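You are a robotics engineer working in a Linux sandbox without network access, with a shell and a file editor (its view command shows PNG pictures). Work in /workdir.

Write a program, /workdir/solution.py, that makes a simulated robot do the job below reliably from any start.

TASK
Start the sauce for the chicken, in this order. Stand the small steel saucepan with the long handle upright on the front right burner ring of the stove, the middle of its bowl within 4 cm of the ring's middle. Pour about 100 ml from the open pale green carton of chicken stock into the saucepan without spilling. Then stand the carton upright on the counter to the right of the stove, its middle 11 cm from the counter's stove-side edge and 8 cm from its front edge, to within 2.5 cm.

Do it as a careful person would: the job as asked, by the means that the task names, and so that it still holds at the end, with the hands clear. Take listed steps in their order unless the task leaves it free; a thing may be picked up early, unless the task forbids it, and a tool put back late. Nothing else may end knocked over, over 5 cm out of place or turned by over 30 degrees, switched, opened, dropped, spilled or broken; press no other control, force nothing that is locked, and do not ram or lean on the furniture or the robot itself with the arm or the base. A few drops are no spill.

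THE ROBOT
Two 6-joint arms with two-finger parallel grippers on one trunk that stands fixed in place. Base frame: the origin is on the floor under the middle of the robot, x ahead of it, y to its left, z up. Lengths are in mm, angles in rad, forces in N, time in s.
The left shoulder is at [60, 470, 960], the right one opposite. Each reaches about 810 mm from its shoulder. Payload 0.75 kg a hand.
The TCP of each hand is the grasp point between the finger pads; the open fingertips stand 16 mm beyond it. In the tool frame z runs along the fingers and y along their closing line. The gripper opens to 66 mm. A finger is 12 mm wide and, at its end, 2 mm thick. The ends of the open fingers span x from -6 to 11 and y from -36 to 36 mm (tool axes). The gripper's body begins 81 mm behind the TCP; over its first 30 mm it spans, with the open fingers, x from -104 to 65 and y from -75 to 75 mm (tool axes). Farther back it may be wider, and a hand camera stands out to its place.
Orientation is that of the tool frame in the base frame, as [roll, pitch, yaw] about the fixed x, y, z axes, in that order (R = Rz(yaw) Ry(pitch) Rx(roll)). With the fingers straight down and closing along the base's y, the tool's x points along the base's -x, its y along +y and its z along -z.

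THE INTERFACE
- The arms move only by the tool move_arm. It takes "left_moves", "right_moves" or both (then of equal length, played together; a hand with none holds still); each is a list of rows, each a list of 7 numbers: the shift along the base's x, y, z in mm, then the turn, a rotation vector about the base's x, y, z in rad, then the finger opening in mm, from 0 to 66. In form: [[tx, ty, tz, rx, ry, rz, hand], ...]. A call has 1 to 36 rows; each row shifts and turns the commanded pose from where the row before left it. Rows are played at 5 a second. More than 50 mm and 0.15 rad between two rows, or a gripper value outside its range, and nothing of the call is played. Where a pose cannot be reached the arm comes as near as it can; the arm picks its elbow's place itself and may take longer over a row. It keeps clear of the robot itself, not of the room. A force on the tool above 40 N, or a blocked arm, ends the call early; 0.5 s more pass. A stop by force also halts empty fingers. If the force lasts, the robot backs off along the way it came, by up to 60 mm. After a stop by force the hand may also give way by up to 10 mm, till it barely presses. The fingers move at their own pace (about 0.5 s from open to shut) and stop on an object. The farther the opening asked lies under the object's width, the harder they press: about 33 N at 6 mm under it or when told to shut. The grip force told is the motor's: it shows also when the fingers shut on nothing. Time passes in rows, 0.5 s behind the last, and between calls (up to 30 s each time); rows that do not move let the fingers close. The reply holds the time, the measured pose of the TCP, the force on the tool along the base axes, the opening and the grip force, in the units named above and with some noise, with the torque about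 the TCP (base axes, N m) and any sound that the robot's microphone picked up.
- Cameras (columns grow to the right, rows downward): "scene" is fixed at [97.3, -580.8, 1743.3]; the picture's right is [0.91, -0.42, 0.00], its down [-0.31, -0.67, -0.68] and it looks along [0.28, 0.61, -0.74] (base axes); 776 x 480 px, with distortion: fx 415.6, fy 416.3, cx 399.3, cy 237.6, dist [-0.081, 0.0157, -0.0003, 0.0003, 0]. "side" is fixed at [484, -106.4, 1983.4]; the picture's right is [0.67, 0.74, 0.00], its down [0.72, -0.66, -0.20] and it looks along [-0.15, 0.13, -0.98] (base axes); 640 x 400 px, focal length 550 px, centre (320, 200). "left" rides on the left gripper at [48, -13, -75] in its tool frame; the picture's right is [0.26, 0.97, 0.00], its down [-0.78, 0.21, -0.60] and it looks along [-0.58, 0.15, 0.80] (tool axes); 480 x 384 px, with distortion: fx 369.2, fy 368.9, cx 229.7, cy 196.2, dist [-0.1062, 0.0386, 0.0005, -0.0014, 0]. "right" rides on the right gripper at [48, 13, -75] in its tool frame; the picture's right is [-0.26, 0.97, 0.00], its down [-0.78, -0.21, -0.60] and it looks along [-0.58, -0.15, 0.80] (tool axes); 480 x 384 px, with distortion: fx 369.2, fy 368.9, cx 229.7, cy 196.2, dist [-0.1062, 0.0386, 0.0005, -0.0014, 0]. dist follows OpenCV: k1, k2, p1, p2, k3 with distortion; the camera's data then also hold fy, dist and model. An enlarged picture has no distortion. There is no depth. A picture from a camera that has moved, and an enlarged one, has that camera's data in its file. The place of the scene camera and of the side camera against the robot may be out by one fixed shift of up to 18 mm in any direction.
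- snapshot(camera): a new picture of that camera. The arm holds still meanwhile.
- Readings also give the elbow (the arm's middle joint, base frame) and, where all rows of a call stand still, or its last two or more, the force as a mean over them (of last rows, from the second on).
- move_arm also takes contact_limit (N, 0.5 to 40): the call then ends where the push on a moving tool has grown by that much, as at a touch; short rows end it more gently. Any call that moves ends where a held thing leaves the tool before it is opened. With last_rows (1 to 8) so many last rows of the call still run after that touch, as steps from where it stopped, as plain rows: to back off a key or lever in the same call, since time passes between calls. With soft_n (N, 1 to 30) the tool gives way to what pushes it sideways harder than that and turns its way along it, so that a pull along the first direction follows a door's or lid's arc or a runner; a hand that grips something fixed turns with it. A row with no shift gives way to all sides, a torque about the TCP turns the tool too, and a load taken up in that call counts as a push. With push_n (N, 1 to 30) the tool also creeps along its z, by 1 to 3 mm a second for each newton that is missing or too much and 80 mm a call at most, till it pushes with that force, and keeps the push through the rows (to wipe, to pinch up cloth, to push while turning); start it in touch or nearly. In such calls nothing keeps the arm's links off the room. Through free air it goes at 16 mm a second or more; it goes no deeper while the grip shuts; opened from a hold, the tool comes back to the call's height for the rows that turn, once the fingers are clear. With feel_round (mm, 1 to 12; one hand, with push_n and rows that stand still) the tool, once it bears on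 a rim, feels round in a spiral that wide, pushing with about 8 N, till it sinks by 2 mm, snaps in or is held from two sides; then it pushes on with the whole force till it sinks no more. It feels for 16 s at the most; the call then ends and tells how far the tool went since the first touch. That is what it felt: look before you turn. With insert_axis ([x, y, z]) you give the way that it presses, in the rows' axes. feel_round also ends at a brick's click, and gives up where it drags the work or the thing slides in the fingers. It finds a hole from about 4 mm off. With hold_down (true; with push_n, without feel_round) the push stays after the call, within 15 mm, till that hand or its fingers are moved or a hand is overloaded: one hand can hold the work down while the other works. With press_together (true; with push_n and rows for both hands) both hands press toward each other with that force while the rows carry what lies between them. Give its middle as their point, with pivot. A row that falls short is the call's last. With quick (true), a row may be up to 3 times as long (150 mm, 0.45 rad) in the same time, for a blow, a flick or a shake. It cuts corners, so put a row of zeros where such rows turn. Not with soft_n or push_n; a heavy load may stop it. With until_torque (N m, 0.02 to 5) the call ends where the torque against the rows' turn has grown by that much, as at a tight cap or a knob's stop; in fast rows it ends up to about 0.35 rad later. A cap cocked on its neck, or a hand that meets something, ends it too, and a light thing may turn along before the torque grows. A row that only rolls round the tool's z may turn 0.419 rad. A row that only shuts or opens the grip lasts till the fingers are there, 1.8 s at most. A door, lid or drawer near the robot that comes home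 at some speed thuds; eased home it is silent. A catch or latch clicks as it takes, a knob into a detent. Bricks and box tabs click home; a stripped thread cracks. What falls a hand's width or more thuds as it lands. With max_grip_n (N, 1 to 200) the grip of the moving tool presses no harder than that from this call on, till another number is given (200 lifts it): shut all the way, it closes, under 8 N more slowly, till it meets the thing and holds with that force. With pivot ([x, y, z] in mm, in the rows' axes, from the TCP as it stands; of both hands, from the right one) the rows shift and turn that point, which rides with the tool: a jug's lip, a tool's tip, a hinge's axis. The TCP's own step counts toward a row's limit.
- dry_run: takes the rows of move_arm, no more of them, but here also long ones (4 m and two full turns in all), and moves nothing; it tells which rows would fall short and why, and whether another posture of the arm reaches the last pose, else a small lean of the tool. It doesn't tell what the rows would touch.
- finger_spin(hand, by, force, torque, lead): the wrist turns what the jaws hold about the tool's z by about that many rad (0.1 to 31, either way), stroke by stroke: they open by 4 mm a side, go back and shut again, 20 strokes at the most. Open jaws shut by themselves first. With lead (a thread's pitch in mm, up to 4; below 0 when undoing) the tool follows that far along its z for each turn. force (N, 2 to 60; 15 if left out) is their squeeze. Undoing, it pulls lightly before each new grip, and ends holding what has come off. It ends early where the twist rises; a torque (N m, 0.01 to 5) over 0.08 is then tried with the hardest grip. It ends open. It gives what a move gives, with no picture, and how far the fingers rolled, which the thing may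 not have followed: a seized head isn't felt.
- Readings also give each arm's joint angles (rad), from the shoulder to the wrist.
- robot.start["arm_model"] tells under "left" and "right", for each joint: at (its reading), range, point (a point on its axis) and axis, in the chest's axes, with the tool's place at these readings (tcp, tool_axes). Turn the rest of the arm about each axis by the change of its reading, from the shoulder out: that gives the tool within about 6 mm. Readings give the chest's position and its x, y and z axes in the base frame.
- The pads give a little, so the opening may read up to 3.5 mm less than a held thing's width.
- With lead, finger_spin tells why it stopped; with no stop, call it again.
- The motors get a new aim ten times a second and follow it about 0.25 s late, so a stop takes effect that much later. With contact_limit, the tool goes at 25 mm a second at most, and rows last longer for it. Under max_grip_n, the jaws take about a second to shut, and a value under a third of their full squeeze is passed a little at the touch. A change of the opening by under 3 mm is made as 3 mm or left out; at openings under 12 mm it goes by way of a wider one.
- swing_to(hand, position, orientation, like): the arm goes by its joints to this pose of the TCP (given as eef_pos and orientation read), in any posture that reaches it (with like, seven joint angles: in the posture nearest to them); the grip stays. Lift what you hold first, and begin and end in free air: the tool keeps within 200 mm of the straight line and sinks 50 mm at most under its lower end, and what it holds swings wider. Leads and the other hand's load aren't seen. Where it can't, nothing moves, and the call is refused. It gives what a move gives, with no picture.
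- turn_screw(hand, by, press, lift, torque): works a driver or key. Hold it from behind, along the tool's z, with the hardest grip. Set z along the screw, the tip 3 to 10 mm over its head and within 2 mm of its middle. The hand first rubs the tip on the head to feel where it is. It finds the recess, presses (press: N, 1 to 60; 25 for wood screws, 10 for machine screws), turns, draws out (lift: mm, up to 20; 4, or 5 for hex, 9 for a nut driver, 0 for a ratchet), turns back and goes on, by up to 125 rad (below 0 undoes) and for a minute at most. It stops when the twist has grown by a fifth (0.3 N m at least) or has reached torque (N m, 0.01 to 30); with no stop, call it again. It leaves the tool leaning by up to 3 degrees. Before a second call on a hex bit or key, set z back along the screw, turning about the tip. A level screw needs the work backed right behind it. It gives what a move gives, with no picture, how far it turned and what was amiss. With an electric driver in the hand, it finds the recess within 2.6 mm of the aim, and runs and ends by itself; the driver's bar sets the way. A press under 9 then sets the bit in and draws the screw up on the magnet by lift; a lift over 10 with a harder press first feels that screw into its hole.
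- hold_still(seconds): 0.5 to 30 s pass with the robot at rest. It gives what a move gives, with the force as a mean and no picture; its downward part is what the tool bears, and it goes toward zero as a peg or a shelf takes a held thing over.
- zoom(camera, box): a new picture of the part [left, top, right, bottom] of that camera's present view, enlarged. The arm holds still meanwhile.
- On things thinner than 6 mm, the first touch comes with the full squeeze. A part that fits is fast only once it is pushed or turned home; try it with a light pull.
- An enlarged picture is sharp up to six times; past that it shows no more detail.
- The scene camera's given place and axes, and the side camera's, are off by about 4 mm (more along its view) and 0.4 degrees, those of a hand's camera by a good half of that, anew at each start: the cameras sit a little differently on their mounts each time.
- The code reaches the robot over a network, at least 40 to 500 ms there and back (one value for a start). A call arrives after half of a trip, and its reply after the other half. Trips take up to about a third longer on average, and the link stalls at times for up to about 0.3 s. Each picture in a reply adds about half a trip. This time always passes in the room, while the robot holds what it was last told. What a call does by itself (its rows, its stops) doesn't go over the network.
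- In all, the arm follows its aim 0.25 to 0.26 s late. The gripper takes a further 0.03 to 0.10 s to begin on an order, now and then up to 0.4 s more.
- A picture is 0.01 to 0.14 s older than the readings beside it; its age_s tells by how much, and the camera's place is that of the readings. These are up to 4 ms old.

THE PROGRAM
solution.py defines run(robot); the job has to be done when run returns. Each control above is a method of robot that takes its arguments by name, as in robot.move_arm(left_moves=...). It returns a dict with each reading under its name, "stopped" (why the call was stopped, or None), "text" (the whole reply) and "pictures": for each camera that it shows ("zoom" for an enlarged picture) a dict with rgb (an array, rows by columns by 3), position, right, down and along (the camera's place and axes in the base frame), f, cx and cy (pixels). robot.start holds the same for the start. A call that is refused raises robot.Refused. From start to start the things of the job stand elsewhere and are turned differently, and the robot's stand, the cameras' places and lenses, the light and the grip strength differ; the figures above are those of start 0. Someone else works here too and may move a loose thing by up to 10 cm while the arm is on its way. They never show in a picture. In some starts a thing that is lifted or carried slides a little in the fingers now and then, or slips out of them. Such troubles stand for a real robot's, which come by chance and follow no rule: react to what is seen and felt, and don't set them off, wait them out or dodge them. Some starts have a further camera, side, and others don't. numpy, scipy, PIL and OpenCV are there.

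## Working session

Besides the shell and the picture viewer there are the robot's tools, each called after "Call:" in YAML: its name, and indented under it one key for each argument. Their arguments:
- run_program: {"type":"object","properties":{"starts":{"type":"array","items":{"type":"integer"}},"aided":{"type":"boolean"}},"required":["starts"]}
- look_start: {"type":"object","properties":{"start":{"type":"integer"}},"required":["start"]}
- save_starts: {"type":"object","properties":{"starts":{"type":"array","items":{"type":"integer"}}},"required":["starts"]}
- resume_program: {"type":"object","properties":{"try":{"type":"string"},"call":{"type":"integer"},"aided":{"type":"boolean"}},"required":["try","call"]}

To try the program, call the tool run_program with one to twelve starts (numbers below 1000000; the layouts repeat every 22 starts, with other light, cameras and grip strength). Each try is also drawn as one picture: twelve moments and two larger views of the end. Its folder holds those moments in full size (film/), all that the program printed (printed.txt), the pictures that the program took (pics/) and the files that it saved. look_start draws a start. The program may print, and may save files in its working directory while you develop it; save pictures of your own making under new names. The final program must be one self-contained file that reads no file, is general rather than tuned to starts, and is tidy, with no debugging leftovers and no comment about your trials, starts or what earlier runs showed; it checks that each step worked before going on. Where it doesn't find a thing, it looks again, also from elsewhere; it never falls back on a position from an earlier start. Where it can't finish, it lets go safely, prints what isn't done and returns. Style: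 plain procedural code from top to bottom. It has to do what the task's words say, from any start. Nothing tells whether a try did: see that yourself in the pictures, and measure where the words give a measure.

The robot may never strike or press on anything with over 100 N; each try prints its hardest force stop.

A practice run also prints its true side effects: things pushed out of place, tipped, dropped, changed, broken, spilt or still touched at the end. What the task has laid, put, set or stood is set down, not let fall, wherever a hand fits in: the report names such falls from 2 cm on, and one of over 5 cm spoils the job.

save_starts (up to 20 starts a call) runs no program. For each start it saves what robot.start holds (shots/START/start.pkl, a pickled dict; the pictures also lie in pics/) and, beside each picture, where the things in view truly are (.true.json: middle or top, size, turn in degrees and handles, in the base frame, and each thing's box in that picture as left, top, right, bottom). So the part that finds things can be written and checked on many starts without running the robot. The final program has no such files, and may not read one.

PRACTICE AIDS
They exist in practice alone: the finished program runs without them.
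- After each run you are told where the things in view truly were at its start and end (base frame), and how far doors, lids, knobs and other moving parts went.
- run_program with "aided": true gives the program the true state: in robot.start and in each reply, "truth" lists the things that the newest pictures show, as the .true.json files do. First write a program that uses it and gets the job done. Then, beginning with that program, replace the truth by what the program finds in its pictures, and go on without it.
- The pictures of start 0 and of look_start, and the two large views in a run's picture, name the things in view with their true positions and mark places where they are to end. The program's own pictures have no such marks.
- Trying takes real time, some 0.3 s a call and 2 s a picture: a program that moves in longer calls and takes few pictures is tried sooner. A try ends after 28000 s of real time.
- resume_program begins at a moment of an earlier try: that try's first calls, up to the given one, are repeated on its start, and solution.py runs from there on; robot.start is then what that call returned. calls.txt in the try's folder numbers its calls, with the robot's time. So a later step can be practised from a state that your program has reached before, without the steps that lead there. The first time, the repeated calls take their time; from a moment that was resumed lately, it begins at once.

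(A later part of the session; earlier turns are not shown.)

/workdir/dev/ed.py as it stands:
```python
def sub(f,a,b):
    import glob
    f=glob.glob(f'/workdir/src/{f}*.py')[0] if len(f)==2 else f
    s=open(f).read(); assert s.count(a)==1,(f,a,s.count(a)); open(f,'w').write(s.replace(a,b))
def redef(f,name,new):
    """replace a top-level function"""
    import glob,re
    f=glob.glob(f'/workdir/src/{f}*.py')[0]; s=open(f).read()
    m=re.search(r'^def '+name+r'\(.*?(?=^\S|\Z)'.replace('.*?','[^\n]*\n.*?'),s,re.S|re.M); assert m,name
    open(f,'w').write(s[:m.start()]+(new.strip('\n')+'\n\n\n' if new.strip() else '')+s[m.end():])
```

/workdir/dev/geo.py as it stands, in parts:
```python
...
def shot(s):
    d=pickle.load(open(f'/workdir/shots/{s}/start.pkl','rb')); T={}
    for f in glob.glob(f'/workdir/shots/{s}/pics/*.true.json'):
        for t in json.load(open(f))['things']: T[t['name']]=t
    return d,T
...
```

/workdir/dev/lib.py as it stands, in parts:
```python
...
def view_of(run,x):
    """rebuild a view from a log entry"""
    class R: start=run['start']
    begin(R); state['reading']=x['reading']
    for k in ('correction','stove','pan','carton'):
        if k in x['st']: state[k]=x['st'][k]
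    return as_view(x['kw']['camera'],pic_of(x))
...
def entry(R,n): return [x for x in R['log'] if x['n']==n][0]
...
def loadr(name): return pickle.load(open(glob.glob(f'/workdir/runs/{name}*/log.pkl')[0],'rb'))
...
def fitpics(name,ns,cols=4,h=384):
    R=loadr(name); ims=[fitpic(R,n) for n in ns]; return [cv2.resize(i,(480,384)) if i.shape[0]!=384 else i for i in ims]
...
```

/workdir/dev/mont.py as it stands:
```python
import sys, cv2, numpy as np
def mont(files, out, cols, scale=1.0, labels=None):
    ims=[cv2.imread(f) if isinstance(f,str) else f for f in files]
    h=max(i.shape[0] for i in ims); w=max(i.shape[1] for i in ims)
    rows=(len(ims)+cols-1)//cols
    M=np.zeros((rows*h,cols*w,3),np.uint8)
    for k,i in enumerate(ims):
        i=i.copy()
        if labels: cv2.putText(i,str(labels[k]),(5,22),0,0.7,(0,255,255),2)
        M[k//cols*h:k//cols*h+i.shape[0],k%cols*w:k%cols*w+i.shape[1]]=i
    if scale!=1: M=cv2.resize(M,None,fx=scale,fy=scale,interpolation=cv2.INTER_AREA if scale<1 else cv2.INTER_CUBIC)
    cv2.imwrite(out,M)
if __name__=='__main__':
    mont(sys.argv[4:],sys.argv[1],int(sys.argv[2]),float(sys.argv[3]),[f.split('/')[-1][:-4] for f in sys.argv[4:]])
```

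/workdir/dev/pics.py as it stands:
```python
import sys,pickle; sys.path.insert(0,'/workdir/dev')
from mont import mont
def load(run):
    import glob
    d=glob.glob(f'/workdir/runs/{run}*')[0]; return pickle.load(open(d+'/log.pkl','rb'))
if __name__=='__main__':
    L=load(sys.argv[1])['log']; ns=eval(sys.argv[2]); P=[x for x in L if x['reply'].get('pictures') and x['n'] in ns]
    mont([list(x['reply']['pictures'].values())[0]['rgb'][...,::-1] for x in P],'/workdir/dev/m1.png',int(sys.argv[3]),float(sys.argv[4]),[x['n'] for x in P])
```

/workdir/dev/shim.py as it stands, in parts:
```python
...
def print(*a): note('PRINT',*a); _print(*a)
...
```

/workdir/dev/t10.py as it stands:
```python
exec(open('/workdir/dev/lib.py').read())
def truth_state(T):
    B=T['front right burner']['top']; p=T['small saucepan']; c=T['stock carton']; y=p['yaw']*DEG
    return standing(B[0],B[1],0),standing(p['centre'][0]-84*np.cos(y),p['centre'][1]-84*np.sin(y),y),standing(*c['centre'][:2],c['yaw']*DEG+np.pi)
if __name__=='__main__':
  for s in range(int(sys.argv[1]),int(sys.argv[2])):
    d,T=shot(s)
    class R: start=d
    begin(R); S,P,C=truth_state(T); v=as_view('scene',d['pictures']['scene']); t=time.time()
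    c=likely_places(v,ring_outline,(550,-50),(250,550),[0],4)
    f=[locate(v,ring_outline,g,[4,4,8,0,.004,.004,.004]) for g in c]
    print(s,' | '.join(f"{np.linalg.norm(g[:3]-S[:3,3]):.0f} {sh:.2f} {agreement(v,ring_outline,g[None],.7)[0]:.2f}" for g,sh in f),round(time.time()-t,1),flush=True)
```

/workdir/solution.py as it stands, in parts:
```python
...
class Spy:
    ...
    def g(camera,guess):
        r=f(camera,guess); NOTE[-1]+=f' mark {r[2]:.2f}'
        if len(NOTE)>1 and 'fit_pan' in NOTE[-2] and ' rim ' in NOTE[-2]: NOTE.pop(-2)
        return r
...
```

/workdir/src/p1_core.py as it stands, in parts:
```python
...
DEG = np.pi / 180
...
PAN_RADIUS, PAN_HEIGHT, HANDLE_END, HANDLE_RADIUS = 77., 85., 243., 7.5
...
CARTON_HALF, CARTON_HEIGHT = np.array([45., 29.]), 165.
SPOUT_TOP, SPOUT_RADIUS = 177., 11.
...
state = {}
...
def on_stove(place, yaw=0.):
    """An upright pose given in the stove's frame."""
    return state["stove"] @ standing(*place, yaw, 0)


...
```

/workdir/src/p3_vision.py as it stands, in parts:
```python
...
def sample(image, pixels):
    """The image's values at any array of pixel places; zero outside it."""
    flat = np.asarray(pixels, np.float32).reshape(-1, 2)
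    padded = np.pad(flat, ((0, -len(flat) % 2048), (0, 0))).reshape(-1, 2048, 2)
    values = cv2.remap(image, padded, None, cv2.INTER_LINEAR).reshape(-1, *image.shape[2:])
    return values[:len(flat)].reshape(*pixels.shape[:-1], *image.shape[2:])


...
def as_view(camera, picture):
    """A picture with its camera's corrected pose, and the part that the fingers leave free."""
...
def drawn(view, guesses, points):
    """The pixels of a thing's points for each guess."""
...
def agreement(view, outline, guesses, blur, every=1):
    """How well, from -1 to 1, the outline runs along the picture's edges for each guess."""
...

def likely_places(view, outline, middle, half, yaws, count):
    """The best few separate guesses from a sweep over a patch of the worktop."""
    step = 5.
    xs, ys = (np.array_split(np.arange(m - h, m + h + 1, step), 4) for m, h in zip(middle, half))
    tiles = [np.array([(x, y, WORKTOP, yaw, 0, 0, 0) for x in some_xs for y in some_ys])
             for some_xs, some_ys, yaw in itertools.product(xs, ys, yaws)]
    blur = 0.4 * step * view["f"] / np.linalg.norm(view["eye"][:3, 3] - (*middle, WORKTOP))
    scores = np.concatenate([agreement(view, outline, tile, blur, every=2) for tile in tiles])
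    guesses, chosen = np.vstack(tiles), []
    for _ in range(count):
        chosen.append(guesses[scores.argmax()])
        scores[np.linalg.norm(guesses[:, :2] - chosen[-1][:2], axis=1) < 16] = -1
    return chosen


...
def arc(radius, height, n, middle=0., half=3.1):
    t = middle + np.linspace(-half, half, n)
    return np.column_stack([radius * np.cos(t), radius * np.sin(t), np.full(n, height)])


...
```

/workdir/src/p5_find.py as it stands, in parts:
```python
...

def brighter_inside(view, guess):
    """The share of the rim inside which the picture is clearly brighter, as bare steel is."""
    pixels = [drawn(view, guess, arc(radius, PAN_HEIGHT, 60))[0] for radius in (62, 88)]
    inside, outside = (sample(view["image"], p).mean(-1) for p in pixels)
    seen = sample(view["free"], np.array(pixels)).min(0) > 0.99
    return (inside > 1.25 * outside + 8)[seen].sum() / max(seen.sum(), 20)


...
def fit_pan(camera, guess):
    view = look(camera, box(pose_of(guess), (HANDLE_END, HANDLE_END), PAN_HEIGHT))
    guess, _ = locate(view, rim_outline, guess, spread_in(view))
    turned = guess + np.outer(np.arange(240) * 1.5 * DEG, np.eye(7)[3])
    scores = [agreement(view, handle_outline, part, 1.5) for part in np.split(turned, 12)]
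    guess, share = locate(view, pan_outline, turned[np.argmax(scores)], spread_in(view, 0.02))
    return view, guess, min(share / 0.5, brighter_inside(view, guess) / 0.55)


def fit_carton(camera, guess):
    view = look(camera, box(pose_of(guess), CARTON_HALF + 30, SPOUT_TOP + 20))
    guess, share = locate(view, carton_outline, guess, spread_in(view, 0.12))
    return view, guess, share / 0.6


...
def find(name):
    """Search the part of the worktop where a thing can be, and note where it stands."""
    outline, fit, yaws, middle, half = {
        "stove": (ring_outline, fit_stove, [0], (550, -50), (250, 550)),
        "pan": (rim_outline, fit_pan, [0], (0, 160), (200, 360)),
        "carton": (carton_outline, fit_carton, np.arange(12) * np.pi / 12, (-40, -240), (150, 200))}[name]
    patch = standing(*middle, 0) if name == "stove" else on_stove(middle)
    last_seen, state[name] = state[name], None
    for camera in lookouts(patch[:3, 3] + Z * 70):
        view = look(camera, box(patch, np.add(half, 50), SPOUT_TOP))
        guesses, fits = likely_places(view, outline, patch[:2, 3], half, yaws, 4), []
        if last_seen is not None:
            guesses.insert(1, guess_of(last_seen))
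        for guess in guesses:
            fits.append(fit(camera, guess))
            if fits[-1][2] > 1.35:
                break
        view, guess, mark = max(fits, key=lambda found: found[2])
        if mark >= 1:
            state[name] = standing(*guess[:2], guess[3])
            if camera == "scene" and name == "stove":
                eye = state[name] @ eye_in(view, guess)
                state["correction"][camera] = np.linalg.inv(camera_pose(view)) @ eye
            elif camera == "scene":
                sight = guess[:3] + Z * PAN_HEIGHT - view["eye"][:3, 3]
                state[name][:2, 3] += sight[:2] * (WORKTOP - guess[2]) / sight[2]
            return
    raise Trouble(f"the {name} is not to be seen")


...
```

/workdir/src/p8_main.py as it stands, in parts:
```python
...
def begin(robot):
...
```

View /workdir/dev/m1.png

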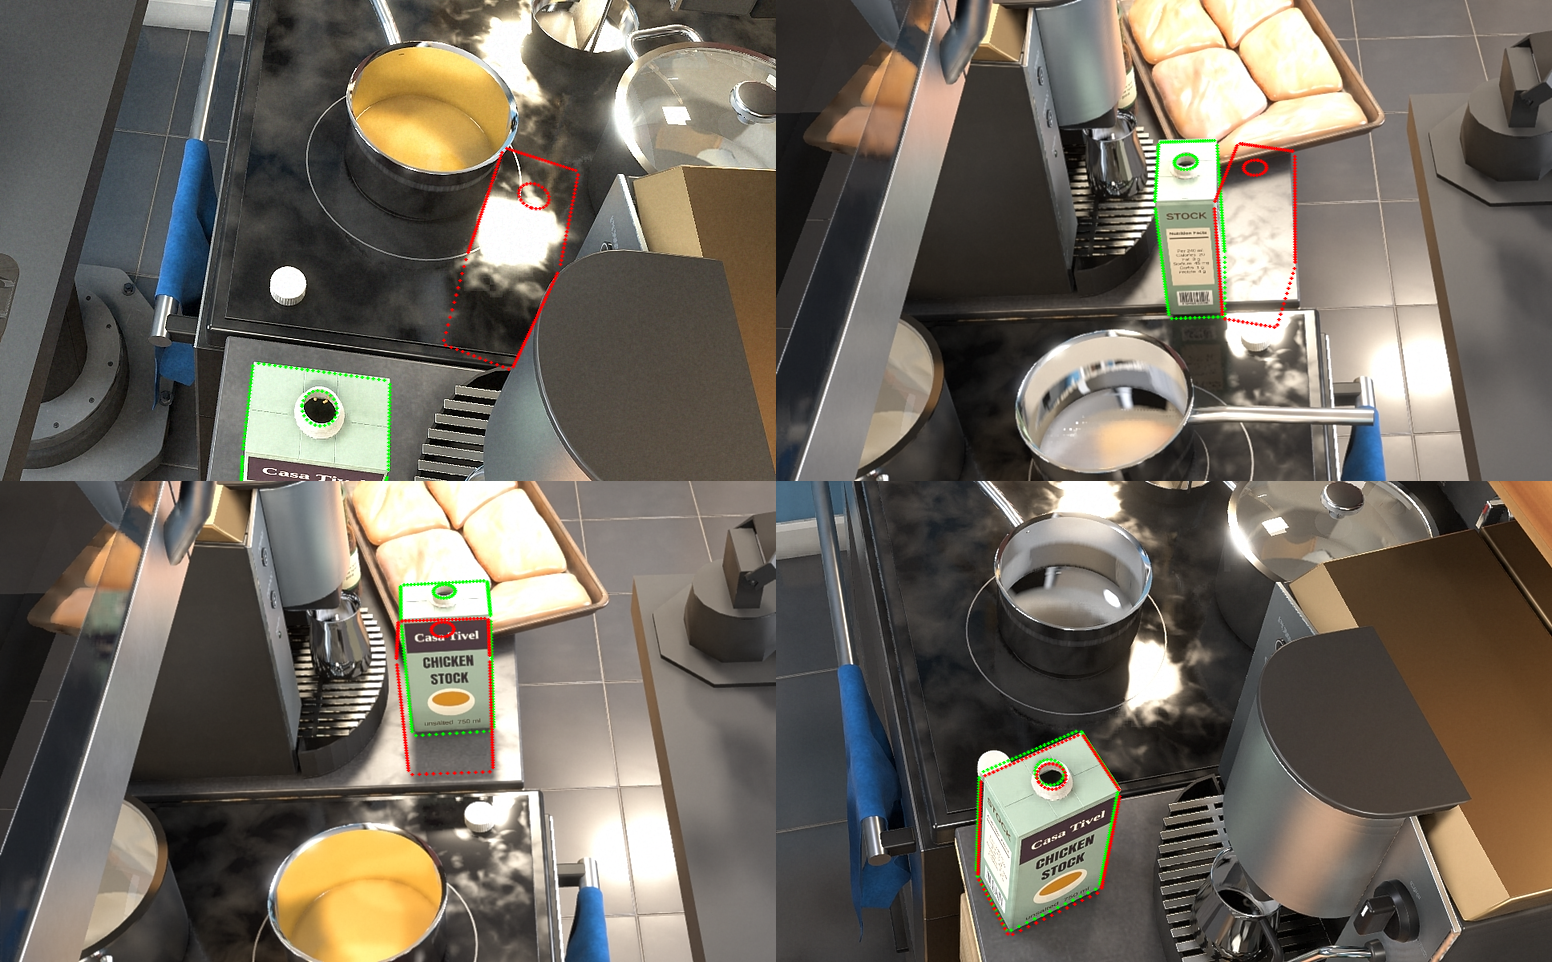

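```bash
cd /workdir; export OMP_NUM_THREADS=1; python3 - <<'E'
exec(open('/workdir/dev/ed.py').read())
sub('p3','def likely_places(view, outline, middle, half, yaws, count):','def likely_places(view, outline, cue, middle, half, yaws, count):')
sub('p3','''    scores = np.concatenate([agreement(view, outline, tile, blur, every=2) for tile in tiles])
''','''    scores = np.concatenate([agreement(view, outline, tile, blur, every=2) + 0.3 * cue(view, tile)
                             for tile in tiles])
''')
redef('p5','brighter_inside','''
def brightness(view, guesses, points):
    """The picture's brightness at a thing's points for each guess; negative where out of sight."""
    pixels = drawn(view, guesses, points)
    return np.where(sample(view["free"], pixels) > 0.99, sample(view["image"], pixels).mean(-1), -1)


def no_cue(view, guesses):
    return 0


def bare_steel(view, guesses):
    """From 0 to 1, along how much of the pan's rim the picture is clearly brighter inside."""
    inside, outside = (brightness(view, guesses, arc(radius, PAN_HEIGHT, 60)) for radius in (62, 88))
    seen = np.minimum(inside, outside) >= 0
    return (seen & (inside > 1.25 * outside + 8)).sum(1) / np.maximum(seen.sum(1), 20)


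def dark_mouth(view, guesses):
    """From 0 to 1, how much darker the mouth of the carton's spout is than the top all round it."""
    mouth = brightness(view, guesses, arc(4, SPOUT_TOP - 3, 6)).min(1)
    top = np.sort(brightness(view, guesses, arc(22, CARTON_HEIGHT, 16)), axis=1)[:, 2]
    return np.maximum(top - mouth, 0) / (top + 20) * (mouth >= 0)
''')
sub('p5','brighter_inside(view, guess) / 0.55','bare_steel(view, guess)[0] / 0.55')
sub('p5','return view, guess, share / 0.6','return view, guess, min(share / 0.55, dark_mouth(view, guess)[0] / 0.35)')
sub('p5','''    outline, fit, yaws, middle, half = {
        "stove": (ring_outline, fit_stove, [0], (550, -50), (250, 550)),
        "pan": (rim_outline, fit_pan, [0], (0, 160), (200, 360)),
        "carton": (carton_outline, fit_carton, np.arange(12) * np.pi / 12, (-40, -240), (150, 200))}[name]
''','''    outline, cue, fit, yaws, middle, half = {
        "stove": (ring_outline, no_cue, fit_stove, [0], (550, -50), (250, 550)),
        "pan": (rim_outline, bare_steel, fit_pan, [0], (0, 160), (200, 360)),
        "carton": (carton_outline, dark_mouth, fit_carton, np.arange(0, 180, 15) * DEG,
                   (-40, -240), (150, 200))}[name]
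''')
sub('p5','likely_places(view, outline, patch','likely_places(view, outline, cue, patch')
E
cat > dev/t21.py <<'E'
exec(open('/workdir/dev/lib.py').read())
for name,cases in (('015_start3',{17:(462,-331),111:(402,-355),283:(427,-425),337:(420,-404),291:(427,-425)}),('015_start9',{80:(462,-181),191:(407,-205),355:(429,-259),18:(462,-181),87:(462,-181)}),('015_start8',{21:(512,-81),159:(466,-115),166:(466,-115),326:(661,-4)})):
    R=loadr(name)
    for n,T in cases.items():
        x=entry(R,n)
        v=view_of(R,x); t=time.time(); c=likely_places(v,carton_outline,dark_mouth,on_stove((-40,-240))[:2,3],(150,200),np.arange(12)*np.pi/12,4)
        print(name,n,v['camera'],[(round(np.linalg.norm(g[:2]-T)),round(float(dark_mouth(v,g)[0]),2)) for g in c],round(time.time()-t,1))
    for x in R['log']:
        if x['tag']=='fit_carton':
            v=view_of(R,x); o,g,sh,e=x['fits'][-1]; print(f"[{x['n']} {v['camera'][0]} {sh:.2f} {dark_mouth(v,g)[0]:.2f}]",end=' ')
    print()
E
cat > dev/t23.py <<'E'
exec(open('/workdir/dev/t10.py').read().split('\nif __name__')[0])
for s in range(0,40):
    d,T=shot(s)
    class R: start=d
    begin(R); S,P,C=truth_state(T); v=as_view('scene',d['pictures']['scene']); state['stove']=S
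    c=likely_places(v,carton_outline,dark_mouth,on_stove((-40,-240))[:2,3],(150,200),np.arange(12)*np.pi/12,2)
    p=likely_places(v,rim_outline,bare_steel,on_stove((0,160))[:2,3],(200,360),[0],2)
    print(s,[(round(np.linalg.norm(g[:2]-C[:2,3])),round(float(dark_mouth(v,g)[0]),2)) for g in c],[(round(np.linalg.norm(g[:2]-P[:2,3])),round(float(bare_steel(v,g)[0]),2)) for g in p],end=' | ' if s%2==0 else '\n')
E
(python3 dev/t23.py > /tmp/b.txt 2>&1 &); python3 dev/t21.py; sleep 50; cat /tmp/b.txt; tail -4 /tmp/a.txt
```

```text
015_start3 17 scene [(3, 0.78), (78, 0.03), (108, 0.2), (101, 0.66)] 2.9
015_start3 111 scene [(4, 0.81), (28, 0.0), (133, 0.7), (58, 0.35)] 2.7
015_start3 283 scene [(4, 0.81), (104, 0.71), (50, 0.42), (111, 0.62)] 2.9
015_start3 337 scene [(3, 0.78), (104, 0.7), (93, 0.63), (102, 0.78)] 2.2
015_start3 291 right [(68, 0.52), (10, 0.0), (54, 0.53), (55, 0.42)] 1.6
[18 s 0.90 0.80] [67 s 0.90 0.80] [112 s 0.95 0.83] [284 s 0.45 0.00] [285 s 0.28 0.00] [286 s 0.30 0.13] [287 s 0.39 0.00] [292 r 0.45 0.00] [293 r 0.45 0.09] [294 r 1.00 0.00] [338 s 0.90 0.83] 
015_start9 80 scene [(4, 0.71), (67, 0.06), (44, 0.58), (243, 0.0)] 2.0
015_start9 191 scene [(5, 0.61), (21, 0.0), (121, 0.39), (100, 0.28)] 2.0
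015_start9 355 scene [(2, 0.61), (131, 0.51), (59, 0.0), (106, 0.27)] 2.5
015_start9 18 scene [(4, 0.71), (67, 0.06), (197, 0.4), (44, 0.57)] 2.7
015_start9 87 right [(9, 0.52), (97, 0.54), (24, 0.08), (97, 0.48)] 2.1
[19 s 0.46 0.00] [20 s 0.42 0.00] [21 s 0.51 0.00] [22 s 0.76 0.72] [81 s 0.44 0.05] [82 s 0.52 0.00] [83 s 0.42 0.00] [84 s 0.49 0.00] [88 r 0.95 0.54] [141 s 0.44 0.03] [142 s 0.42 0.00] [143 s 0.49 0.00] [144 s 0.51 0.00] [148 r 0.95 0.52] [192 s 0.79 0.72] [193 s 0.64 0.00] [194 s 0.78 0.69] [195 s 0.48 0.00] [356 s 0.58 0.00] [357 s 0.70 0.66] [358 s 0.48 0.00] [359 s 0.40 0.00] 
015_start8 21 scene [(3, 0.78), (110, 0.77), (115, 0.52), (101, 0.57)] 2.8
015_start8 159 scene [(4, 0.82), (107, 0.69), (79, 0.46), (107, 0.64)] 2.2
015_start8 166 right [(10, 0.86), (42, 0.53), (93, 0.0), (17, 0.0)] 1.9
015_start8 326 scene [(5, 0.75), (63, 0.62), (38, 0.27), (45, 0.27)] 2.2
[22 s 0.76 0.81] [23 s 0.56 0.00] [24 s 0.39 0.00] [25 s 0.37 0.07] [78 s 0.73 0.83] [79 s 0.56 0.00] [80 s 0.81 0.83] [87 s 0.73 0.82] [88 s 0.56 0.00] [89 s 0.81 0.83] [90 s 0.41 0.00] [97 s 0.75 0.83] [98 s 0.56 0.00] [99 s 0.82 0.82] [106 s 0.74 0.83] [107 s 0.56 0.00] [108 s 0.51 0.00] [109 s 0.40 0.00] [160 s 0.59 0.82] [161 s 0.25 0.00] [162 s 0.34 0.00] [163 s 0.39 0.00] [167 r 0.91 0.81] [327 s 0.52 0.74] [328 s 0.48 0.30] [329 s 0.37 0.00] [330 s 0.39 0.03] [334 r 0.92 0.00] [340 s 0.51 0.73] [341 s 0.47 0.28] [342 s 0.39 0.00] [343 s 0.41 0.28] [347 r 0.92 0.00] [353 s 0.51 0.73] [354 s 0.46 0.31] [355 s 0.37 0.29] [356 s 0.37 0.01] [360 r 0.92 0.00] 
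18 PAN l c0.1 e0.55 g66 yaw110 | STAGE r c6.3 e0.22 g9 yaw15 | POUR r c2.9 e0.28 g21 yaw30 q2 0.65 |  ON r c0.9 e0.32 g38 yaw0 8s
6 PAN l c1.2 e0.24 g55 yaw90 | STAGE r c4.3 e0.54 g16 yaw15 | POUR r c1.8 e0.45 g31 yaw6 q2 0.95 |  ON r c0.9 e0.78 g40 yaw0 9s
20 PAN l c0.1 e0.63 g66 yaw110 | STAGE r c4.4 e0.45 g14 yaw15 | POUR r c1.8 e0.43 g31 yaw6 q2 0.92 |  ON r c0.9 e0.76 g40 yaw0 9s
1 PAN r c2.0 e0.23 g47 yaw-170 | STAGE r c5.9 e0.30 g8 yaw0 | POUR r c2.7 e0.50 g20 yaw6 q2 1.05 |  ON r c0.9 e0.51 g38 yaw0 8s
```

```bash
cd /workdir; export OMP_NUM_THREADS=1; python3 - <<'E'
exec(open('/workdir/dev/ed.py').read())
sub('p5','min(share / 0.5, bare_steel(view, guess)[0] / 0.55)','(share + 0.35 * bare_steel(view, guess)[0]) / 0.83')
sub('p5','min(share / 0.55, dark_mouth(view, guess)[0] / 0.35)','(share + 0.4 * dark_mouth(view, guess)[0]) / 0.83')
sub('p5','fits[-1][2] > 1.35','fits[-1][2] > 1.2')
exec(open('/workdir/dev/lib.py').read())
ims=fitpics('015_start3',[291,294])+fitpics('015_start8',[333,334])
mont(ims,'dev/m1.png',4,0.8)
E
sleep 30; cat /tmp/b.txt
```

```text
0 [(16, 0.72), (93, 0.55)] [(25, 0.98), (24, 0.72)] | 1 [(12, 0.67), (152, 0.73)] [(14, 0.8), (228, 0.6)]
2 [(11, 0.68), (79, 0.4)] [(10, 0.93), (23, 0.83)] | 3 [(9, 0.73), (76, 0.05)] [(18, 0.98), (14, 0.78)]
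4 [(8, 0.78), (24, 0.0)] [(5, 0.88), (306, 0.47)] | 5 [(7, 0.72), (21, 0.0)] [(1, 0.98), (146, 0.03)]
6 [(13, 0.66), (210, 0.0)] [(18, 0.98), (9, 0.67)] | 7 [(9, 0.78), (97, 0.54)] [(20, 0.78), (409, 0.47)]
8 [(4, 0.71), (117, 0.56)] [(10, 0.92), (12, 0.72)] | 9 [(7, 0.43), (94, 0.0)] [(7, 0.94), (429, 0.62)]
10 [(9, 0.44), (11, 0.0)] [(29, 0.95), (17, 0.75)] | 11 [(16, 0.27), (105, 0.24)] [(16, 0.98), (8, 0.77)]
12 [(7, 0.76), (152, 0.72)] [(9, 0.72), (263, 0.52)] | 13 [(16, 0.71), (103, 0.14)] [(28, 1.0), (19, 0.73)]
14 [(8, 0.74), (24, 0.31)] [(16, 0.98), (7, 0.75)] | 15 [(24, 0.74), (105, 0.62)] [(28, 0.93), (25, 0.7)]
16 [(16, 0.7), (82, 0.0)] [(20, 0.9), (424, 0.82)] | 17 [(22, 0.63), (43, 0.0)] [(31, 0.98), (27, 0.88)]
18 [(14, 0.77), (93, 0.5)] [(20, 0.73), (150, 0.2)] | 19 [(16, 0.47), (99, 0.18)] [(16, 0.98), (30, 0.62)]
20 [(112, 0.13), (21, 0.29)] [(19, 0.77), (285, 0.5)] | 21 [(87, 0.47), (141, 0.0)] [(17, 0.82), (274, 0.42)]
22 [(14, 0.65), (72, 0.0)] [(6, 0.97), (24, 0.77)] | 23 [(17, 0.36), (87, 0.14)] [(12, 0.88), (37, 0.52)]
24 [(11, 0.71), (74, 0.04)] [(8, 0.98), (24, 0.75)] | 25 [(6, 0.46), (112, 0.35)] [(7, 0.93), (193, 0.54)]
26 [(11, 0.52), (82, 0.0)] [(10, 0.92), (21, 0.67)] | 27 [(14, 0.67), (92, 0.21)] [(21, 0.98), (151, 0.13)]
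28 [(13, 0.59), (84, 0.5)] [(16, 0.87), (326, 0.8)] | 29 [(16, 0.69), (243, 0.0)] [(13, 0.87), (27, 0.72)]
30 [(21, 0.33), (119, 0.0)] [(21, 0.95), (9, 0.82)] | 31 [(13, 0.66), (111, 0.55)] [(18, 0.97), (8, 0.73)]
32 [(9, 0.72), (92, 0.23)] [(14, 0.87), (16, 0.58)] | 33 [(11, 0.53), (112, 0.38)] [(16, 0.93), (33, 0.68)]
34 [(3, 0.46), (20, 0.0)] [(2, 0.95), (19, 0.63)] | 35 [(4, 0.78), (102, 0.27)] [(19, 0.8), (236, 0.7)]
36 [(16, 0.22), (24, 0.11)] [(14, 0.77), (34, 0.52)] | 37 [(15, 0.75), (98, 0.0)] [(16, 0.87), (319, 0.63)]
38 [(7, 0.52), (106, 0.48)] [(13, 0.8), (29, 0.7)] | 39 [(16, 0.64), (165, 0.35)] [(7, 0.82), (19, 0.55)]
```

View /workdir/dev/m1.png

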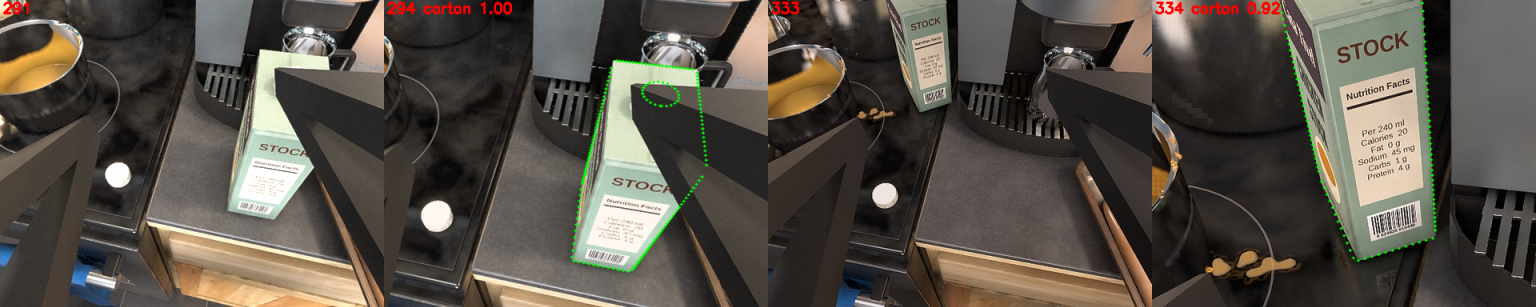

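Call:
run_program:
  starts: [44,45,50,52,54,58,59,64]
  aided: true

```text
start 44: the program ran to its end; ended at 487 s after 296 calls; force stops 0; side effects: none; picture: runs/017_start44/film.png
truly, at the start (base frame, mm): small saucepan middle [491.0, 181.0, 962.0], turned -87.0 degrees; front right burner top [510.0, 100.0, 912.0], turned -90.0 degrees; stock carton middle [462.0, -131.0, 1002.0], turned -90.0 degrees; kitchen counter middle [706.0, -1200.0, 949.0], turned -90.0 degrees; chicken breast middle [346.0, -514.0, 935.0]; chicken breast middle [342.0, -383.0, 929.0]; baking sheet middle [419.0, -524.0, 932.0], turned -72.0 degrees; chicken breast middle [455.0, -445.0, 935.0]; grinder head middle [573.0, -427.0, 1051.0], turned to 0.0 degrees (shut 0.0, open 360.0); hot water knob middle [579.0, -348.0, 1173.0], turned to 0.0 degrees (shut 0.0, open 90.0); chicken breast middle [406.0, -657.0, 938.0]; chicken breast middle [501.0, -599.0, 936.0]; pepper grinder middle [573.0, -427.0, 975.0], turned -38.0 degrees; steel milk jug middle [552.0, -266.0, 998.0], turned -85.0 degrees; drip grid middle [567.0, -249.0, 955.0], turned -90.0 degrees; drip tray middle [567.0, -249.0, 934.0], turned -90.0 degrees
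truly, at the end (base frame, mm): small saucepan middle [433.0, 84.0, 962.0], turned -176.0 degrees; front right burner top [510.0, 100.0, 912.0], turned -90.0 degrees; stock carton middle [430.0, -220.0, 1002.0], turned -180.0 degrees; kitchen counter middle [706.0, -1200.0, 949.0], turned -90.0 degrees; chicken breast middle [346.0, -514.0, 935.0]; chicken breast middle [342.0, -383.0, 929.0]; baking sheet middle [419.0, -524.0, 932.0], turned -72.0 degrees; chicken breast middle [455.0, -445.0, 935.0]; chicken breast middle [406.0, -657.0, 938.0]; chicken breast middle [501.0, -599.0, 936.0]; grinder head middle [573.0, -427.0, 1051.0], turned to 0.0 degrees (shut 0.0, open 360.0); hot water knob middle [579.0, -348.0, 1173.0], turned to 0.0 degrees (shut 0.0, open 90.0); pepper grinder middle [573.0, -427.0, 975.0], turned -38.0 degrees
truly, parts that move: grinder head turns from 0 (shut) to 360 (open) degrees: 0 at the start, 0 to 0 on the way, 0 at the end; hot water knob turns from 0 (shut) to 90 (open) degrees: 0 at the start, 0 to 0 on the way, 0 at the end; coffee button slides from 0 (shut) to 2 (open) mm: -0 at the start, -0 to -0 on the way, -0 at the end; espresso power button slides from 0 (shut) to 2 (open) mm: -0 at the start, -0 to -0 on the way, -0 at the end; microwave stop button slides from 0 (shut) to 2 (open) mm: -0 at the start, -0 to -0 on the way, -0 at the end; microwave start button slides from 0 (shut) to 2 (open) mm: -0 at the start, -0 to -0 on the way, -0 at the end; stove light button slides from 0 (shut) to 2 (open) mm: -0 at the start, -0 to -0 on the way, -0 at the end; microwave time dial turns from 0 (shut) to 300 (open) degrees: 0 at the start, 0 to 0 on the way, 0 at the end
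Trouble: the pan is not where it was.
Done: about 113 ml are in the pan.

start 45: the program ran to its end; ended at 608 s after 381 calls; force stops 0; side effects: none; picture: runs/017_start45/film.png
truly, at the start (base frame, mm): small saucepan middle [508.0, 104.0, 962.0], turned -91.0 degrees; front right burner top [610.0, 0.0, 912.0], turned -90.0 degrees; stock carton middle [562.0, -231.0, 1002.0], turned -90.0 degrees; kitchen counter middle [806.0, -1300.0, 949.0], turned -90.0 degrees; chicken breast middle [442.0, -483.0, 929.0]; chicken breast middle [446.0, -614.0, 935.0]; chicken breast middle [555.0, -545.0, 935.0]; baking sheet middle [519.0, -624.0, 932.0], turned -72.0 degrees; grinder head middle [673.0, -527.0, 1051.0], turned to 0.0 degrees (shut 0.0, open 360.0); steel milk jug middle [652.0, -366.0, 998.0], turned -85.0 degrees; chicken breast middle [506.0, -757.0, 938.0]; pepper grinder middle [673.0, -527.0, 975.0], turned -38.0 degrees; egg middle [616.0, 681.0, 938.0], turned -100.0 degrees; chicken breast middle [601.0, -699.0, 936.0]; drip grid middle [667.0, -349.0, 955.0], turned -90.0 degrees; carton cap middle [500.0, -150.0, 918.0], turned -90.0 degrees
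truly, at the end (base frame, mm): small saucepan middle [526.0, -15.0, 962.0], turned -172.0 degrees; front right burner top [610.0, 0.0, 912.0], turned -90.0 degrees; stock carton middle [527.0, -312.0, 1002.0], turned 178.0 degrees; kitchen counter middle [806.0, -1300.0, 949.0], turned -90.0 degrees; chicken breast middle [442.0, -483.0, 929.0]; chicken breast middle [446.0, -614.0, 935.0]; baking sheet middle [519.0, -624.0, 932.0], turned -72.0 degrees; chicken breast middle [555.0, -545.0, 935.0]
truly, parts that move: grinder head turns from 0 (shut) to 360 (open) degrees: 0 at the start, 0 to 0 on the way, 0 at the end; microwave start button slides from 0 (shut) to 2 (open) mm: -0 at the start, -0 to -0 on the way, -0 at the end; microwave stop button slides from 0 (shut) to 2 (open) mm: -0 at the start, -0 to -0 on the way, -0 at the end; stove light button slides from 0 (shut) to 2 (open) mm: -0 at the start, -0 to -0 on the way, -0 at the end; microwave time dial turns from 0 (shut) to 300 (open) degrees: 0 at the start, 0 to 0 on the way, 0 at the end; coffee button slides from 0 (shut) to 2 (open) mm: -0 at the start, -0 to -0 on the way, -0 at the end; oven door turns from 0 (shut) to 88 (open) degrees: -0 at the start, -0 to -0 on the way, -0 at the end; espresso power button slides from 0 (shut) to 2 (open) mm: -0 at the start, -0 to -0 on the way, -0 at the end
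Trouble: the pan slipped out of the fingers.
Done: about 99 ml are in the pan.

start 50: the program ran to its end; ended at 570 s after 315 calls; force stops 0; side effects: none; picture: runs/017_start50/film.png
truly, at the start (base frame, mm): small saucepan middle [424.0, 164.0, 962.0], turned -88.0 degrees; front right burner top [510.0, 100.0, 912.0], turned -90.0 degrees; stock carton middle [462.0, -131.0, 1002.0], turned -90.0 degrees; kitchen counter middle [706.0, -1200.0, 949.0], turned -90.0 degrees; chicken breast middle [346.0, -514.0, 935.0]; chicken breast middle [342.0, -383.0, 929.0]; baking sheet middle [419.0, -524.0, 932.0], turned -72.0 degrees; chicken breast middle [455.0, -445.0, 935.0]; grinder head middle [573.0, -427.0, 1051.0], turned to 0.0 degrees (shut 0.0, open 360.0); chicken breast middle [406.0, -657.0, 938.0]; chicken breast middle [501.0, -599.0, 936.0]; pepper grinder middle [573.0, -427.0, 975.0], turned -38.0 degrees; steel milk jug middle [552.0, -266.0, 998.0], turned -85.0 degrees; drip grid middle [567.0, -249.0, 955.0], turned -90.0 degrees; drip tray middle [567.0, -249.0, 934.0], turned -90.0 degrees; espresso power button middle [589.0, -149.0, 1182.0], slid to -0.0 (shut 0.0, open 2.0)
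truly, at the end (base frame, mm): small saucepan middle [506.0, 176.0, 962.0], turned 93.0 degrees; front right burner top [510.0, 100.0, 912.0], turned -90.0 degrees; stock carton middle [429.0, -229.0, 1002.0], turned 176.0 degrees; kitchen counter middle [706.0, -1200.0, 949.0], turned -90.0 degrees; chicken breast middle [346.0, -514.0, 935.0]; chicken breast middle [342.0, -383.0, 929.0]; baking sheet middle [419.0, -524.0, 932.0], turned -72.0 degrees; chicken breast middle [455.0, -445.0, 935.0]; chicken breast middle [406.0, -657.0, 938.0]; chicken breast middle [501.0, -599.0, 936.0]; grinder head middle [573.0, -427.0, 1051.0], turned to 0.0 degrees (shut 0.0, open 360.0); pepper grinder middle [573.0, -427.0, 975.0], turned -38.0 degrees
truly, parts that move: grinder head turns from 0 (shut) to 360 (open) degrees: 0 at the start, 0 to 0 on the way, 0 at the end; espresso power button slides from 0 (shut) to 2 (open) mm: -0 at the start, -0 to -0 on the way, -0 at the end; coffee button slides from 0 (shut) to 2 (open) mm: -0 at the start, -0 to -0 on the way, -0 at the end; microwave stop button slides from 0 (shut) to 2 (open) mm: -0 at the start, -0 to -0 on the way, -0 at the end; microwave start button slides from 0 (shut) to 2 (open) mm: -0 at the start, -0 to -0 on the way, -0 at the end; stove light button slides from 0 (shut) to 2 (open) mm: -0 at the start, -0 to -0 on the way, -0 at the end; microwave time dial turns from 0 (shut) to 300 (open) degrees: 0 at the start, 0 to 0 on the way, 0 at the end; oven door turns from 0 (shut) to 88 (open) degrees: -0 at the start, -0 to -0 on the way, -0 at the end
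Done: about 108 ml are in the pan.

start 52: the program ran to its end; ended at 481 s after 290 calls; force stops 0; side effects: none; picture: runs/017_start52/film.png
truly, at the start (base frame, mm): small saucepan middle [556.0, 348.0, 962.0], turned 95.0 degrees; front right burner top [560.0, 150.0, 912.0], turned -90.0 degrees; stock carton middle [512.0, -81.0, 1002.0], turned -90.0 degrees; kitchen counter middle [756.0, -1150.0, 949.0], turned -90.0 degrees; chicken breast middle [396.0, -464.0, 935.0]; chicken breast middle [392.0, -333.0, 929.0]; baking sheet middle [469.0, -474.0, 932.0], turned -72.0 degrees; chicken breast middle [456.0, -607.0, 938.0]; chicken breast middle [505.0, -395.0, 935.0]; chicken breast middle [551.0, -549.0, 936.0]; grinder head middle [623.0, -377.0, 1051.0], turned to 0.0 degrees (shut 0.0, open 360.0); hot water knob middle [629.0, -298.0, 1173.0], turned to 0.0 degrees (shut 0.0, open 90.0); pepper grinder middle [623.0, -377.0, 975.0], turned -38.0 degrees; steel milk jug middle [602.0, -216.0, 998.0], turned -85.0 degrees
truly, at the end (base frame, mm): small saucepan middle [522.0, 220.0, 962.0], turned 114.0 degrees; front right burner top [560.0, 150.0, 912.0], turned -90.0 degrees; stock carton middle [476.0, -158.0, 1002.0], turned 179.0 degrees; kitchen counter middle [756.0, -1150.0, 949.0], turned -90.0 degrees; chicken breast middle [396.0, -464.0, 935.0]; chicken breast middle [392.0, -333.0, 929.0]; baking sheet middle [469.0, -474.0, 932.0], turned -72.0 degrees; chicken breast middle [456.0, -607.0, 938.0]; chicken breast middle [505.0, -395.0, 935.0]; chicken breast middle [551.0, -549.0, 936.0]
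truly, parts that move: grinder head turns from 0 (shut) to 360 (open) degrees: 0 at the start, 0 to 0 on the way, 0 at the end; hot water knob turns from 0 (shut) to 90 (open) degrees: 0 at the start, 0 to 0 on the way, 0 at the end; coffee button slides from 0 (shut) to 2 (open) mm: -0 at the start, -0 to -0 on the way, -0 at the end; espresso power button slides from 0 (shut) to 2 (open) mm: -0 at the start, -0 to -0 on the way, -0 at the end; microwave stop button slides from 0 (shut) to 2 (open) mm: -0 at the start, -0 to -0 on the way, -0 at the end; microwave start button slides from 0 (shut) to 2 (open) mm: -0 at the start, -0 to -0 on the way, -0 at the end; stove light button slides from 0 (shut) to 2 (open) mm: -0 at the start, -0 to -0 on the way, -0 at the end; microwave time dial turns from 0 (shut) to 300 (open) degrees: 0 at the start, 0 to 0 on the way, 0 at the end
Done: about 101 ml are in the pan.

start 54: the program ran to its end; ended at 435 s after 269 calls; force stops 0; side effects: none; picture: runs/017_start54/film.png
truly, at the start (base frame, mm): small saucepan middle [440.0, -170.0, 962.0], turned -93.0 degrees; front right burner top [460.0, -350.0, 912.0], turned -90.0 degrees; stock carton middle [412.0, -581.0, 1002.0], turned -90.0 degrees; kitchen counter middle [656.0, -1650.0, 949.0], turned -90.0 degrees; oil bottle stopper middle [525.0, 530.0, 1197.0], turned -50.0 degrees; glass oil bottle middle [525.0, 530.0, 1048.0], turned -50.0 degrees; egg middle [466.0, 386.0, 938.0], turned -102.0 degrees; egg middle [466.0, 331.0, 938.0], turned -100.0 degrees; mill crank middle [583.0, 520.0, 1271.0], turned to -0.0 degrees (shut 0.0, open 360.0); egg dish middle [500.0, 350.0, 925.0], turned -90.0 degrees; egg middle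 [539.0, 386.0, 938.0], turned -104.0 degrees; wooden pepper mill middle [625.0, 520.0, 1079.0], turned -82.0 degrees; carton cap middle [350.0, -500.0, 918.0], turned -90.0 degrees; egg middle [538.0, 331.0, 938.0], turned -103.0 degrees; espresso power button middle [539.0, -599.0, 1182.0], slid to -0.0 (shut 0.0, open 2.0); microwave start button middle [537.0, -415.0, 1464.0], slid to -0.0 (shut 0.0, open 2.0)
truly, at the end (base frame, mm): small saucepan middle [397.0, -311.0, 962.0], turned 152.0 degrees; front right burner top [460.0, -350.0, 912.0], turned -90.0 degrees; stock carton middle [387.0, -667.0, 1002.0], turned -45.0 degrees; kitchen counter middle [656.0, -1650.0, 949.0], turned -90.0 degrees; carton cap middle [350.0, -500.0, 918.0], turned -90.0 degrees; egg middle [466.0, 386.0, 938.0], turned -102.0 degrees; oil bottle stopper middle [525.0, 530.0, 1197.0], turned -50.0 degrees; glass oil bottle middle [525.0, 530.0, 1048.0], turned -50.0 degrees; egg middle [466.0, 331.0, 938.0], turned -100.0 degrees; coffee button middle [539.0, -599.0, 1132.0], slid to -0.0 (shut 0.0, open 2.0); espresso power button middle [539.0, -599.0, 1182.0], slid to -0.0 (shut 0.0, open 2.0); egg dish middle [500.0, 350.0, 925.0], turned -90.0 degrees; egg middle [539.0, 386.0, 938.0], turned -104.0 degrees; chicken breast middle [292.0, -833.0, 929.0]; steel milk jug middle [502.0, -716.0, 998.0], turned -85.0 degrees; egg middle [538.0, 331.0, 938.0], turned -103.0 degrees
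truly, parts that move: mill crank turns from 0 (shut) to 360 (open) degrees: -0 at the start, -0 to -0 on the way, -0 at the end; espresso power button slides from 0 (shut) to 2 (open) mm: -0 at the start, -0 to -0 on the way, -0 at the end; microwave start button slides from 0 (shut) to 2 (open) mm: -0 at the start, -0 to -0 on the way, -0 at the end; coffee button slides from 0 (shut) to 2 (open) mm: -0 at the start, -0 to -0 on the way, -0 at the end; microwave stop button slides from 0 (shut) to 2 (open) mm: -0 at the start, -0 to -0 on the way, -0 at the end; stove light button slides from 0 (shut) to 2 (open) mm: -0 at the start, -0 to -0 on the way, -0 at the end; oven timer dial turns from 0 (shut) to 300 (open) degrees: 0 at the start, 0 to 0 on the way, 0 at the end; microwave door turns from 0 (shut) to 92 (open) degrees: 0 at the start, 0 to 0 on the way, 0 at the end
Trouble: the pan is not where it was.
Done: about 112 ml are in the pan.

start 58: the program ran to its end; ended at 533 s after 320 calls; force stops 0; side effects: none; picture: runs/017_start58/film.png
truly, at the start (base frame, mm): small saucepan middle [478.0, 144.0, 962.0], turned -94.0 degrees; front right burner top [560.0, -50.0, 912.0], turned -90.0 degrees; stock carton middle [512.0, -281.0, 1002.0], turned -90.0 degrees; kitchen counter middle [756.0, -1350.0, 949.0], turned -90.0 degrees; chicken breast middle [392.0, -533.0, 929.0]; chicken breast middle [396.0, -664.0, 935.0]; chicken breast middle [505.0, -595.0, 935.0]; hot water knob middle [629.0, -498.0, 1173.0], turned to 0.0 degrees (shut 0.0, open 90.0); steel milk jug middle [602.0, -416.0, 998.0], turned -85.0 degrees; baking sheet middle [469.0, -674.0, 932.0], turned -72.0 degrees; grinder head middle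 [623.0, -577.0, 1051.0], turned to 0.0 degrees (shut 0.0, open 360.0); egg middle [566.0, 631.0, 938.0], turned -100.0 degrees; espresso power button middle [639.0, -299.0, 1182.0], slid to -0.0 (shut 0.0, open 2.0); coffee button middle [639.0, -299.0, 1132.0], slid to -0.0 (shut 0.0, open 2.0); pepper grinder middle [623.0, -577.0, 975.0], turned -38.0 degrees; carton cap middle [450.0, -200.0, 918.0], turned -90.0 degrees
truly, at the end (base frame, mm): small saucepan middle [487.0, -71.0, 962.0], turned -172.0 degrees; front right burner top [560.0, -50.0, 912.0], turned -90.0 degrees; stock carton middle [477.0, -366.0, 1002.0], turned 180.0 degrees; kitchen counter middle [756.0, -1350.0, 949.0], turned -90.0 degrees; chicken breast middle [392.0, -533.0, 929.0]; chicken breast middle [396.0, -664.0, 935.0]; chicken breast middle [505.0, -595.0, 935.0]; baking sheet middle [469.0, -674.0, 932.0], turned -72.0 degrees; carton cap middle [450.0, -200.0, 918.0], turned -90.0 degrees
truly, parts that move: hot water knob turns from 0 (shut) to 90 (open) degrees: 0 at the start, 0 to 0 on the way, 0 at the end; grinder head turns from 0 (shut) to 360 (open) degrees: 0 at the start, 0 to 0 on the way, 0 at the end; espresso power button slides from 0 (shut) to 2 (open) mm: -0 at the start, -0 to -0 on the way, -0 at the end; coffee button slides from 0 (shut) to 2 (open) mm: -0 at the start, -0 to -0 on the way, -0 at the end; microwave stop button slides from 0 (shut) to 2 (open) mm: -0 at the start, -0 to -0 on the way, -0 at the end; microwave start button slides from 0 (shut) to 2 (open) mm: -0 at the start, -0 to -0 on the way, -0 at the end; stove light button slides from 0 (shut) to 2 (open) mm: -0 at the start, -0 to -0 on the way, -0 at the end; microwave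 time dial turns from 0 (shut) to 300 (open) degrees: 0 at the start, 0 to 0 on the way, 0 at the end
Trouble: the pan is not where it was.
Done: about 96 ml are in the pan.

start 59: the program ran to its end; ended at 638 s after 400 calls; force stops 1, the hardest at 40 N; side effects: none; picture: runs/017_start59/film.png
truly, at the start (base frame, mm): small saucepan middle [556.0, 66.0, 962.0], turned 85.0 degrees; front right burner top [560.0, -150.0, 912.0], turned -90.0 degrees; stock carton middle [512.0, -381.0, 1002.0], turned -90.0 degrees; kitchen counter middle [756.0, -1450.0, 949.0], turned -90.0 degrees; egg middle [566.0, 531.0, 938.0], turned -100.0 degrees; carton cap middle [450.0, -300.0, 918.0], turned -90.0 degrees; egg middle [566.0, 586.0, 938.0], turned -102.0 degrees; egg dish middle [600.0, 550.0, 925.0], turned -90.0 degrees; egg middle [639.0, 531.0, 938.0], turned -103.0 degrees; espresso power button middle [639.0, -399.0, 1182.0], slid to -0.0 (shut 0.0, open 2.0); oil bottle stopper middle [625.0, 730.0, 1197.0], turned -50.0 degrees; egg middle [639.0, 586.0, 938.0], turned -104.0 degrees; coffee button middle [639.0, -399.0, 1132.0], slid to -0.0 (shut 0.0, open 2.0); glass oil bottle middle [625.0, 730.0, 1048.0], turned -50.0 degrees
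truly, at the end (base frame, mm): small saucepan middle [530.0, -71.0, 962.0], turned 110.0 degrees; front right burner top [560.0, -150.0, 912.0], turned -90.0 degrees; stock carton middle [481.0, -464.0, 1002.0], turned 178.0 degrees; kitchen counter middle [756.0, -1450.0, 949.0], turned -90.0 degrees; chicken breast middle [392.0, -633.0, 929.0]; carton cap middle [450.0, -300.0, 918.0], turned -90.0 degrees; chicken breast middle [396.0, -765.0, 935.0]; egg middle [566.0, 531.0, 938.0], turned -100.0 degrees
truly, parts that move: espresso power button slides from 0 (shut) to 2 (open) mm: -0 at the start, -0 to -0 on the way, -0 at the end; coffee button slides from 0 (shut) to 2 (open) mm: -0 at the start, -0 to -0 on the way, -0 at the end; microwave stop button slides from 0 (shut) to 2 (open) mm: -0 at the start, -0 to -0 on the way, -0 at the end; microwave start button slides from 0 (shut) to 2 (open) mm: -0 at the start, -0 to -0 on the way, -0 at the end; stove light button slides from 0 (shut) to 2 (open) mm: -0 at the start, -0 to -0 on the way, -0 at the end; hot water knob turns from 0 (shut) to 90 (open) degrees: 0 at the start, 0 to 0 on the way, 0 at the end; microwave time dial turns from 0 (shut) to 300 (open) degrees: 0 at the start, 0 to 0 on the way, 0 at the end; microwave door turns from 0 (shut) to 92 (open) degrees: 0 at the start, 0 to 0 on the way, 0 at the end
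Trouble: the pan is not where it was.
Trouble: the pan is not where it was.
Trouble: the pan met something on its way.
Done: about 98 ml are in the pan.

start 64: the program ran to its end; ended at 534 s after 289 calls; force stops 0; side effects: none; picture: runs/017_start64/film.png
truly, at the start (base frame, mm): small saucepan middle [417.0, 316.0, 962.0], turned 89.0 degrees; front right burner top [510.0, 100.0, 912.0], turned -90.0 degrees; stock carton middle [462.0, -131.0, 1002.0], turned -90.0 degrees; kitchen counter middle [706.0, -1200.0, 949.0], turned -90.0 degrees; chicken breast middle [346.0, -514.0, 935.0]; chicken breast middle [342.0, -383.0, 929.0]; baking sheet middle [419.0, -524.0, 932.0], turned -72.0 degrees; chicken breast middle [455.0, -445.0, 935.0]; grinder head middle [573.0, -427.0, 1051.0], turned to 0.0 degrees (shut 0.0, open 360.0); chicken breast middle [406.0, -657.0, 938.0]; chicken breast middle [501.0, -599.0, 936.0]; pepper grinder middle [573.0, -427.0, 975.0], turned -38.0 degrees; steel milk jug middle [552.0, -266.0, 998.0], turned -85.0 degrees; drip grid middle [567.0, -249.0, 955.0], turned -90.0 degrees; drip tray middle [567.0, -249.0, 934.0], turned -90.0 degrees; sugar bowl lid middle [686.0, -530.0, 981.0], turned 10.0 degrees
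truly, at the end (base frame, mm): small saucepan middle [484.0, 166.0, 962.0], turned 110.0 degrees; front right burner top [510.0, 100.0, 912.0], turned -90.0 degrees; stock carton middle [427.0, -208.0, 1002.0], turned -179.0 degrees; kitchen counter middle [706.0, -1200.0, 949.0], turned -90.0 degrees; chicken breast middle [346.0, -514.0, 935.0]; chicken breast middle [342.0, -383.0, 929.0]; baking sheet middle [419.0, -524.0, 932.0], turned -72.0 degrees; chicken breast middle [455.0, -445.0, 935.0]; chicken breast middle [406.0, -657.0, 938.0]; chicken breast middle [501.0, -599.0, 936.0]; grinder head middle [573.0, -427.0, 1051.0], turned to 0.0 degrees (shut 0.0, open 360.0); pepper grinder middle [573.0, -427.0, 975.0], turned -38.0 degrees
truly, parts that move: grinder head turns from 0 (shut) to 360 (open) degrees: 0 at the start, 0 to 0 on the way, 0 at the end; coffee button slides from 0 (shut) to 2 (open) mm: -0 at the start, -0 to -0 on the way, -0 at the end; espresso power button slides from 0 (shut) to 2 (open) mm: -0 at the start, -0 to -0 on the way, -0 at the end; microwave stop button slides from 0 (shut) to 2 (open) mm: -0 at the start, -0 to -0 on the way, -0 at the end; microwave start button slides from 0 (shut) to 2 (open) mm: -0 at the start, -0 to -0 on the way, -0 at the end; stove light button slides from 0 (shut) to 2 (open) mm: -0 at the start, -0 to -0 on the way, -0 at the end; microwave time dial turns from 0 (shut) to 300 (open) degrees: 0 at the start, 0 to 0 on the way, 0 at the end; oven door turns from 0 (shut) to 88 (open) degrees: -0 at the start, -0 to -0 on the way, -0 at the end
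Trouble: the pan is not where it was.
Done: about 106 ml are in the pan.
```

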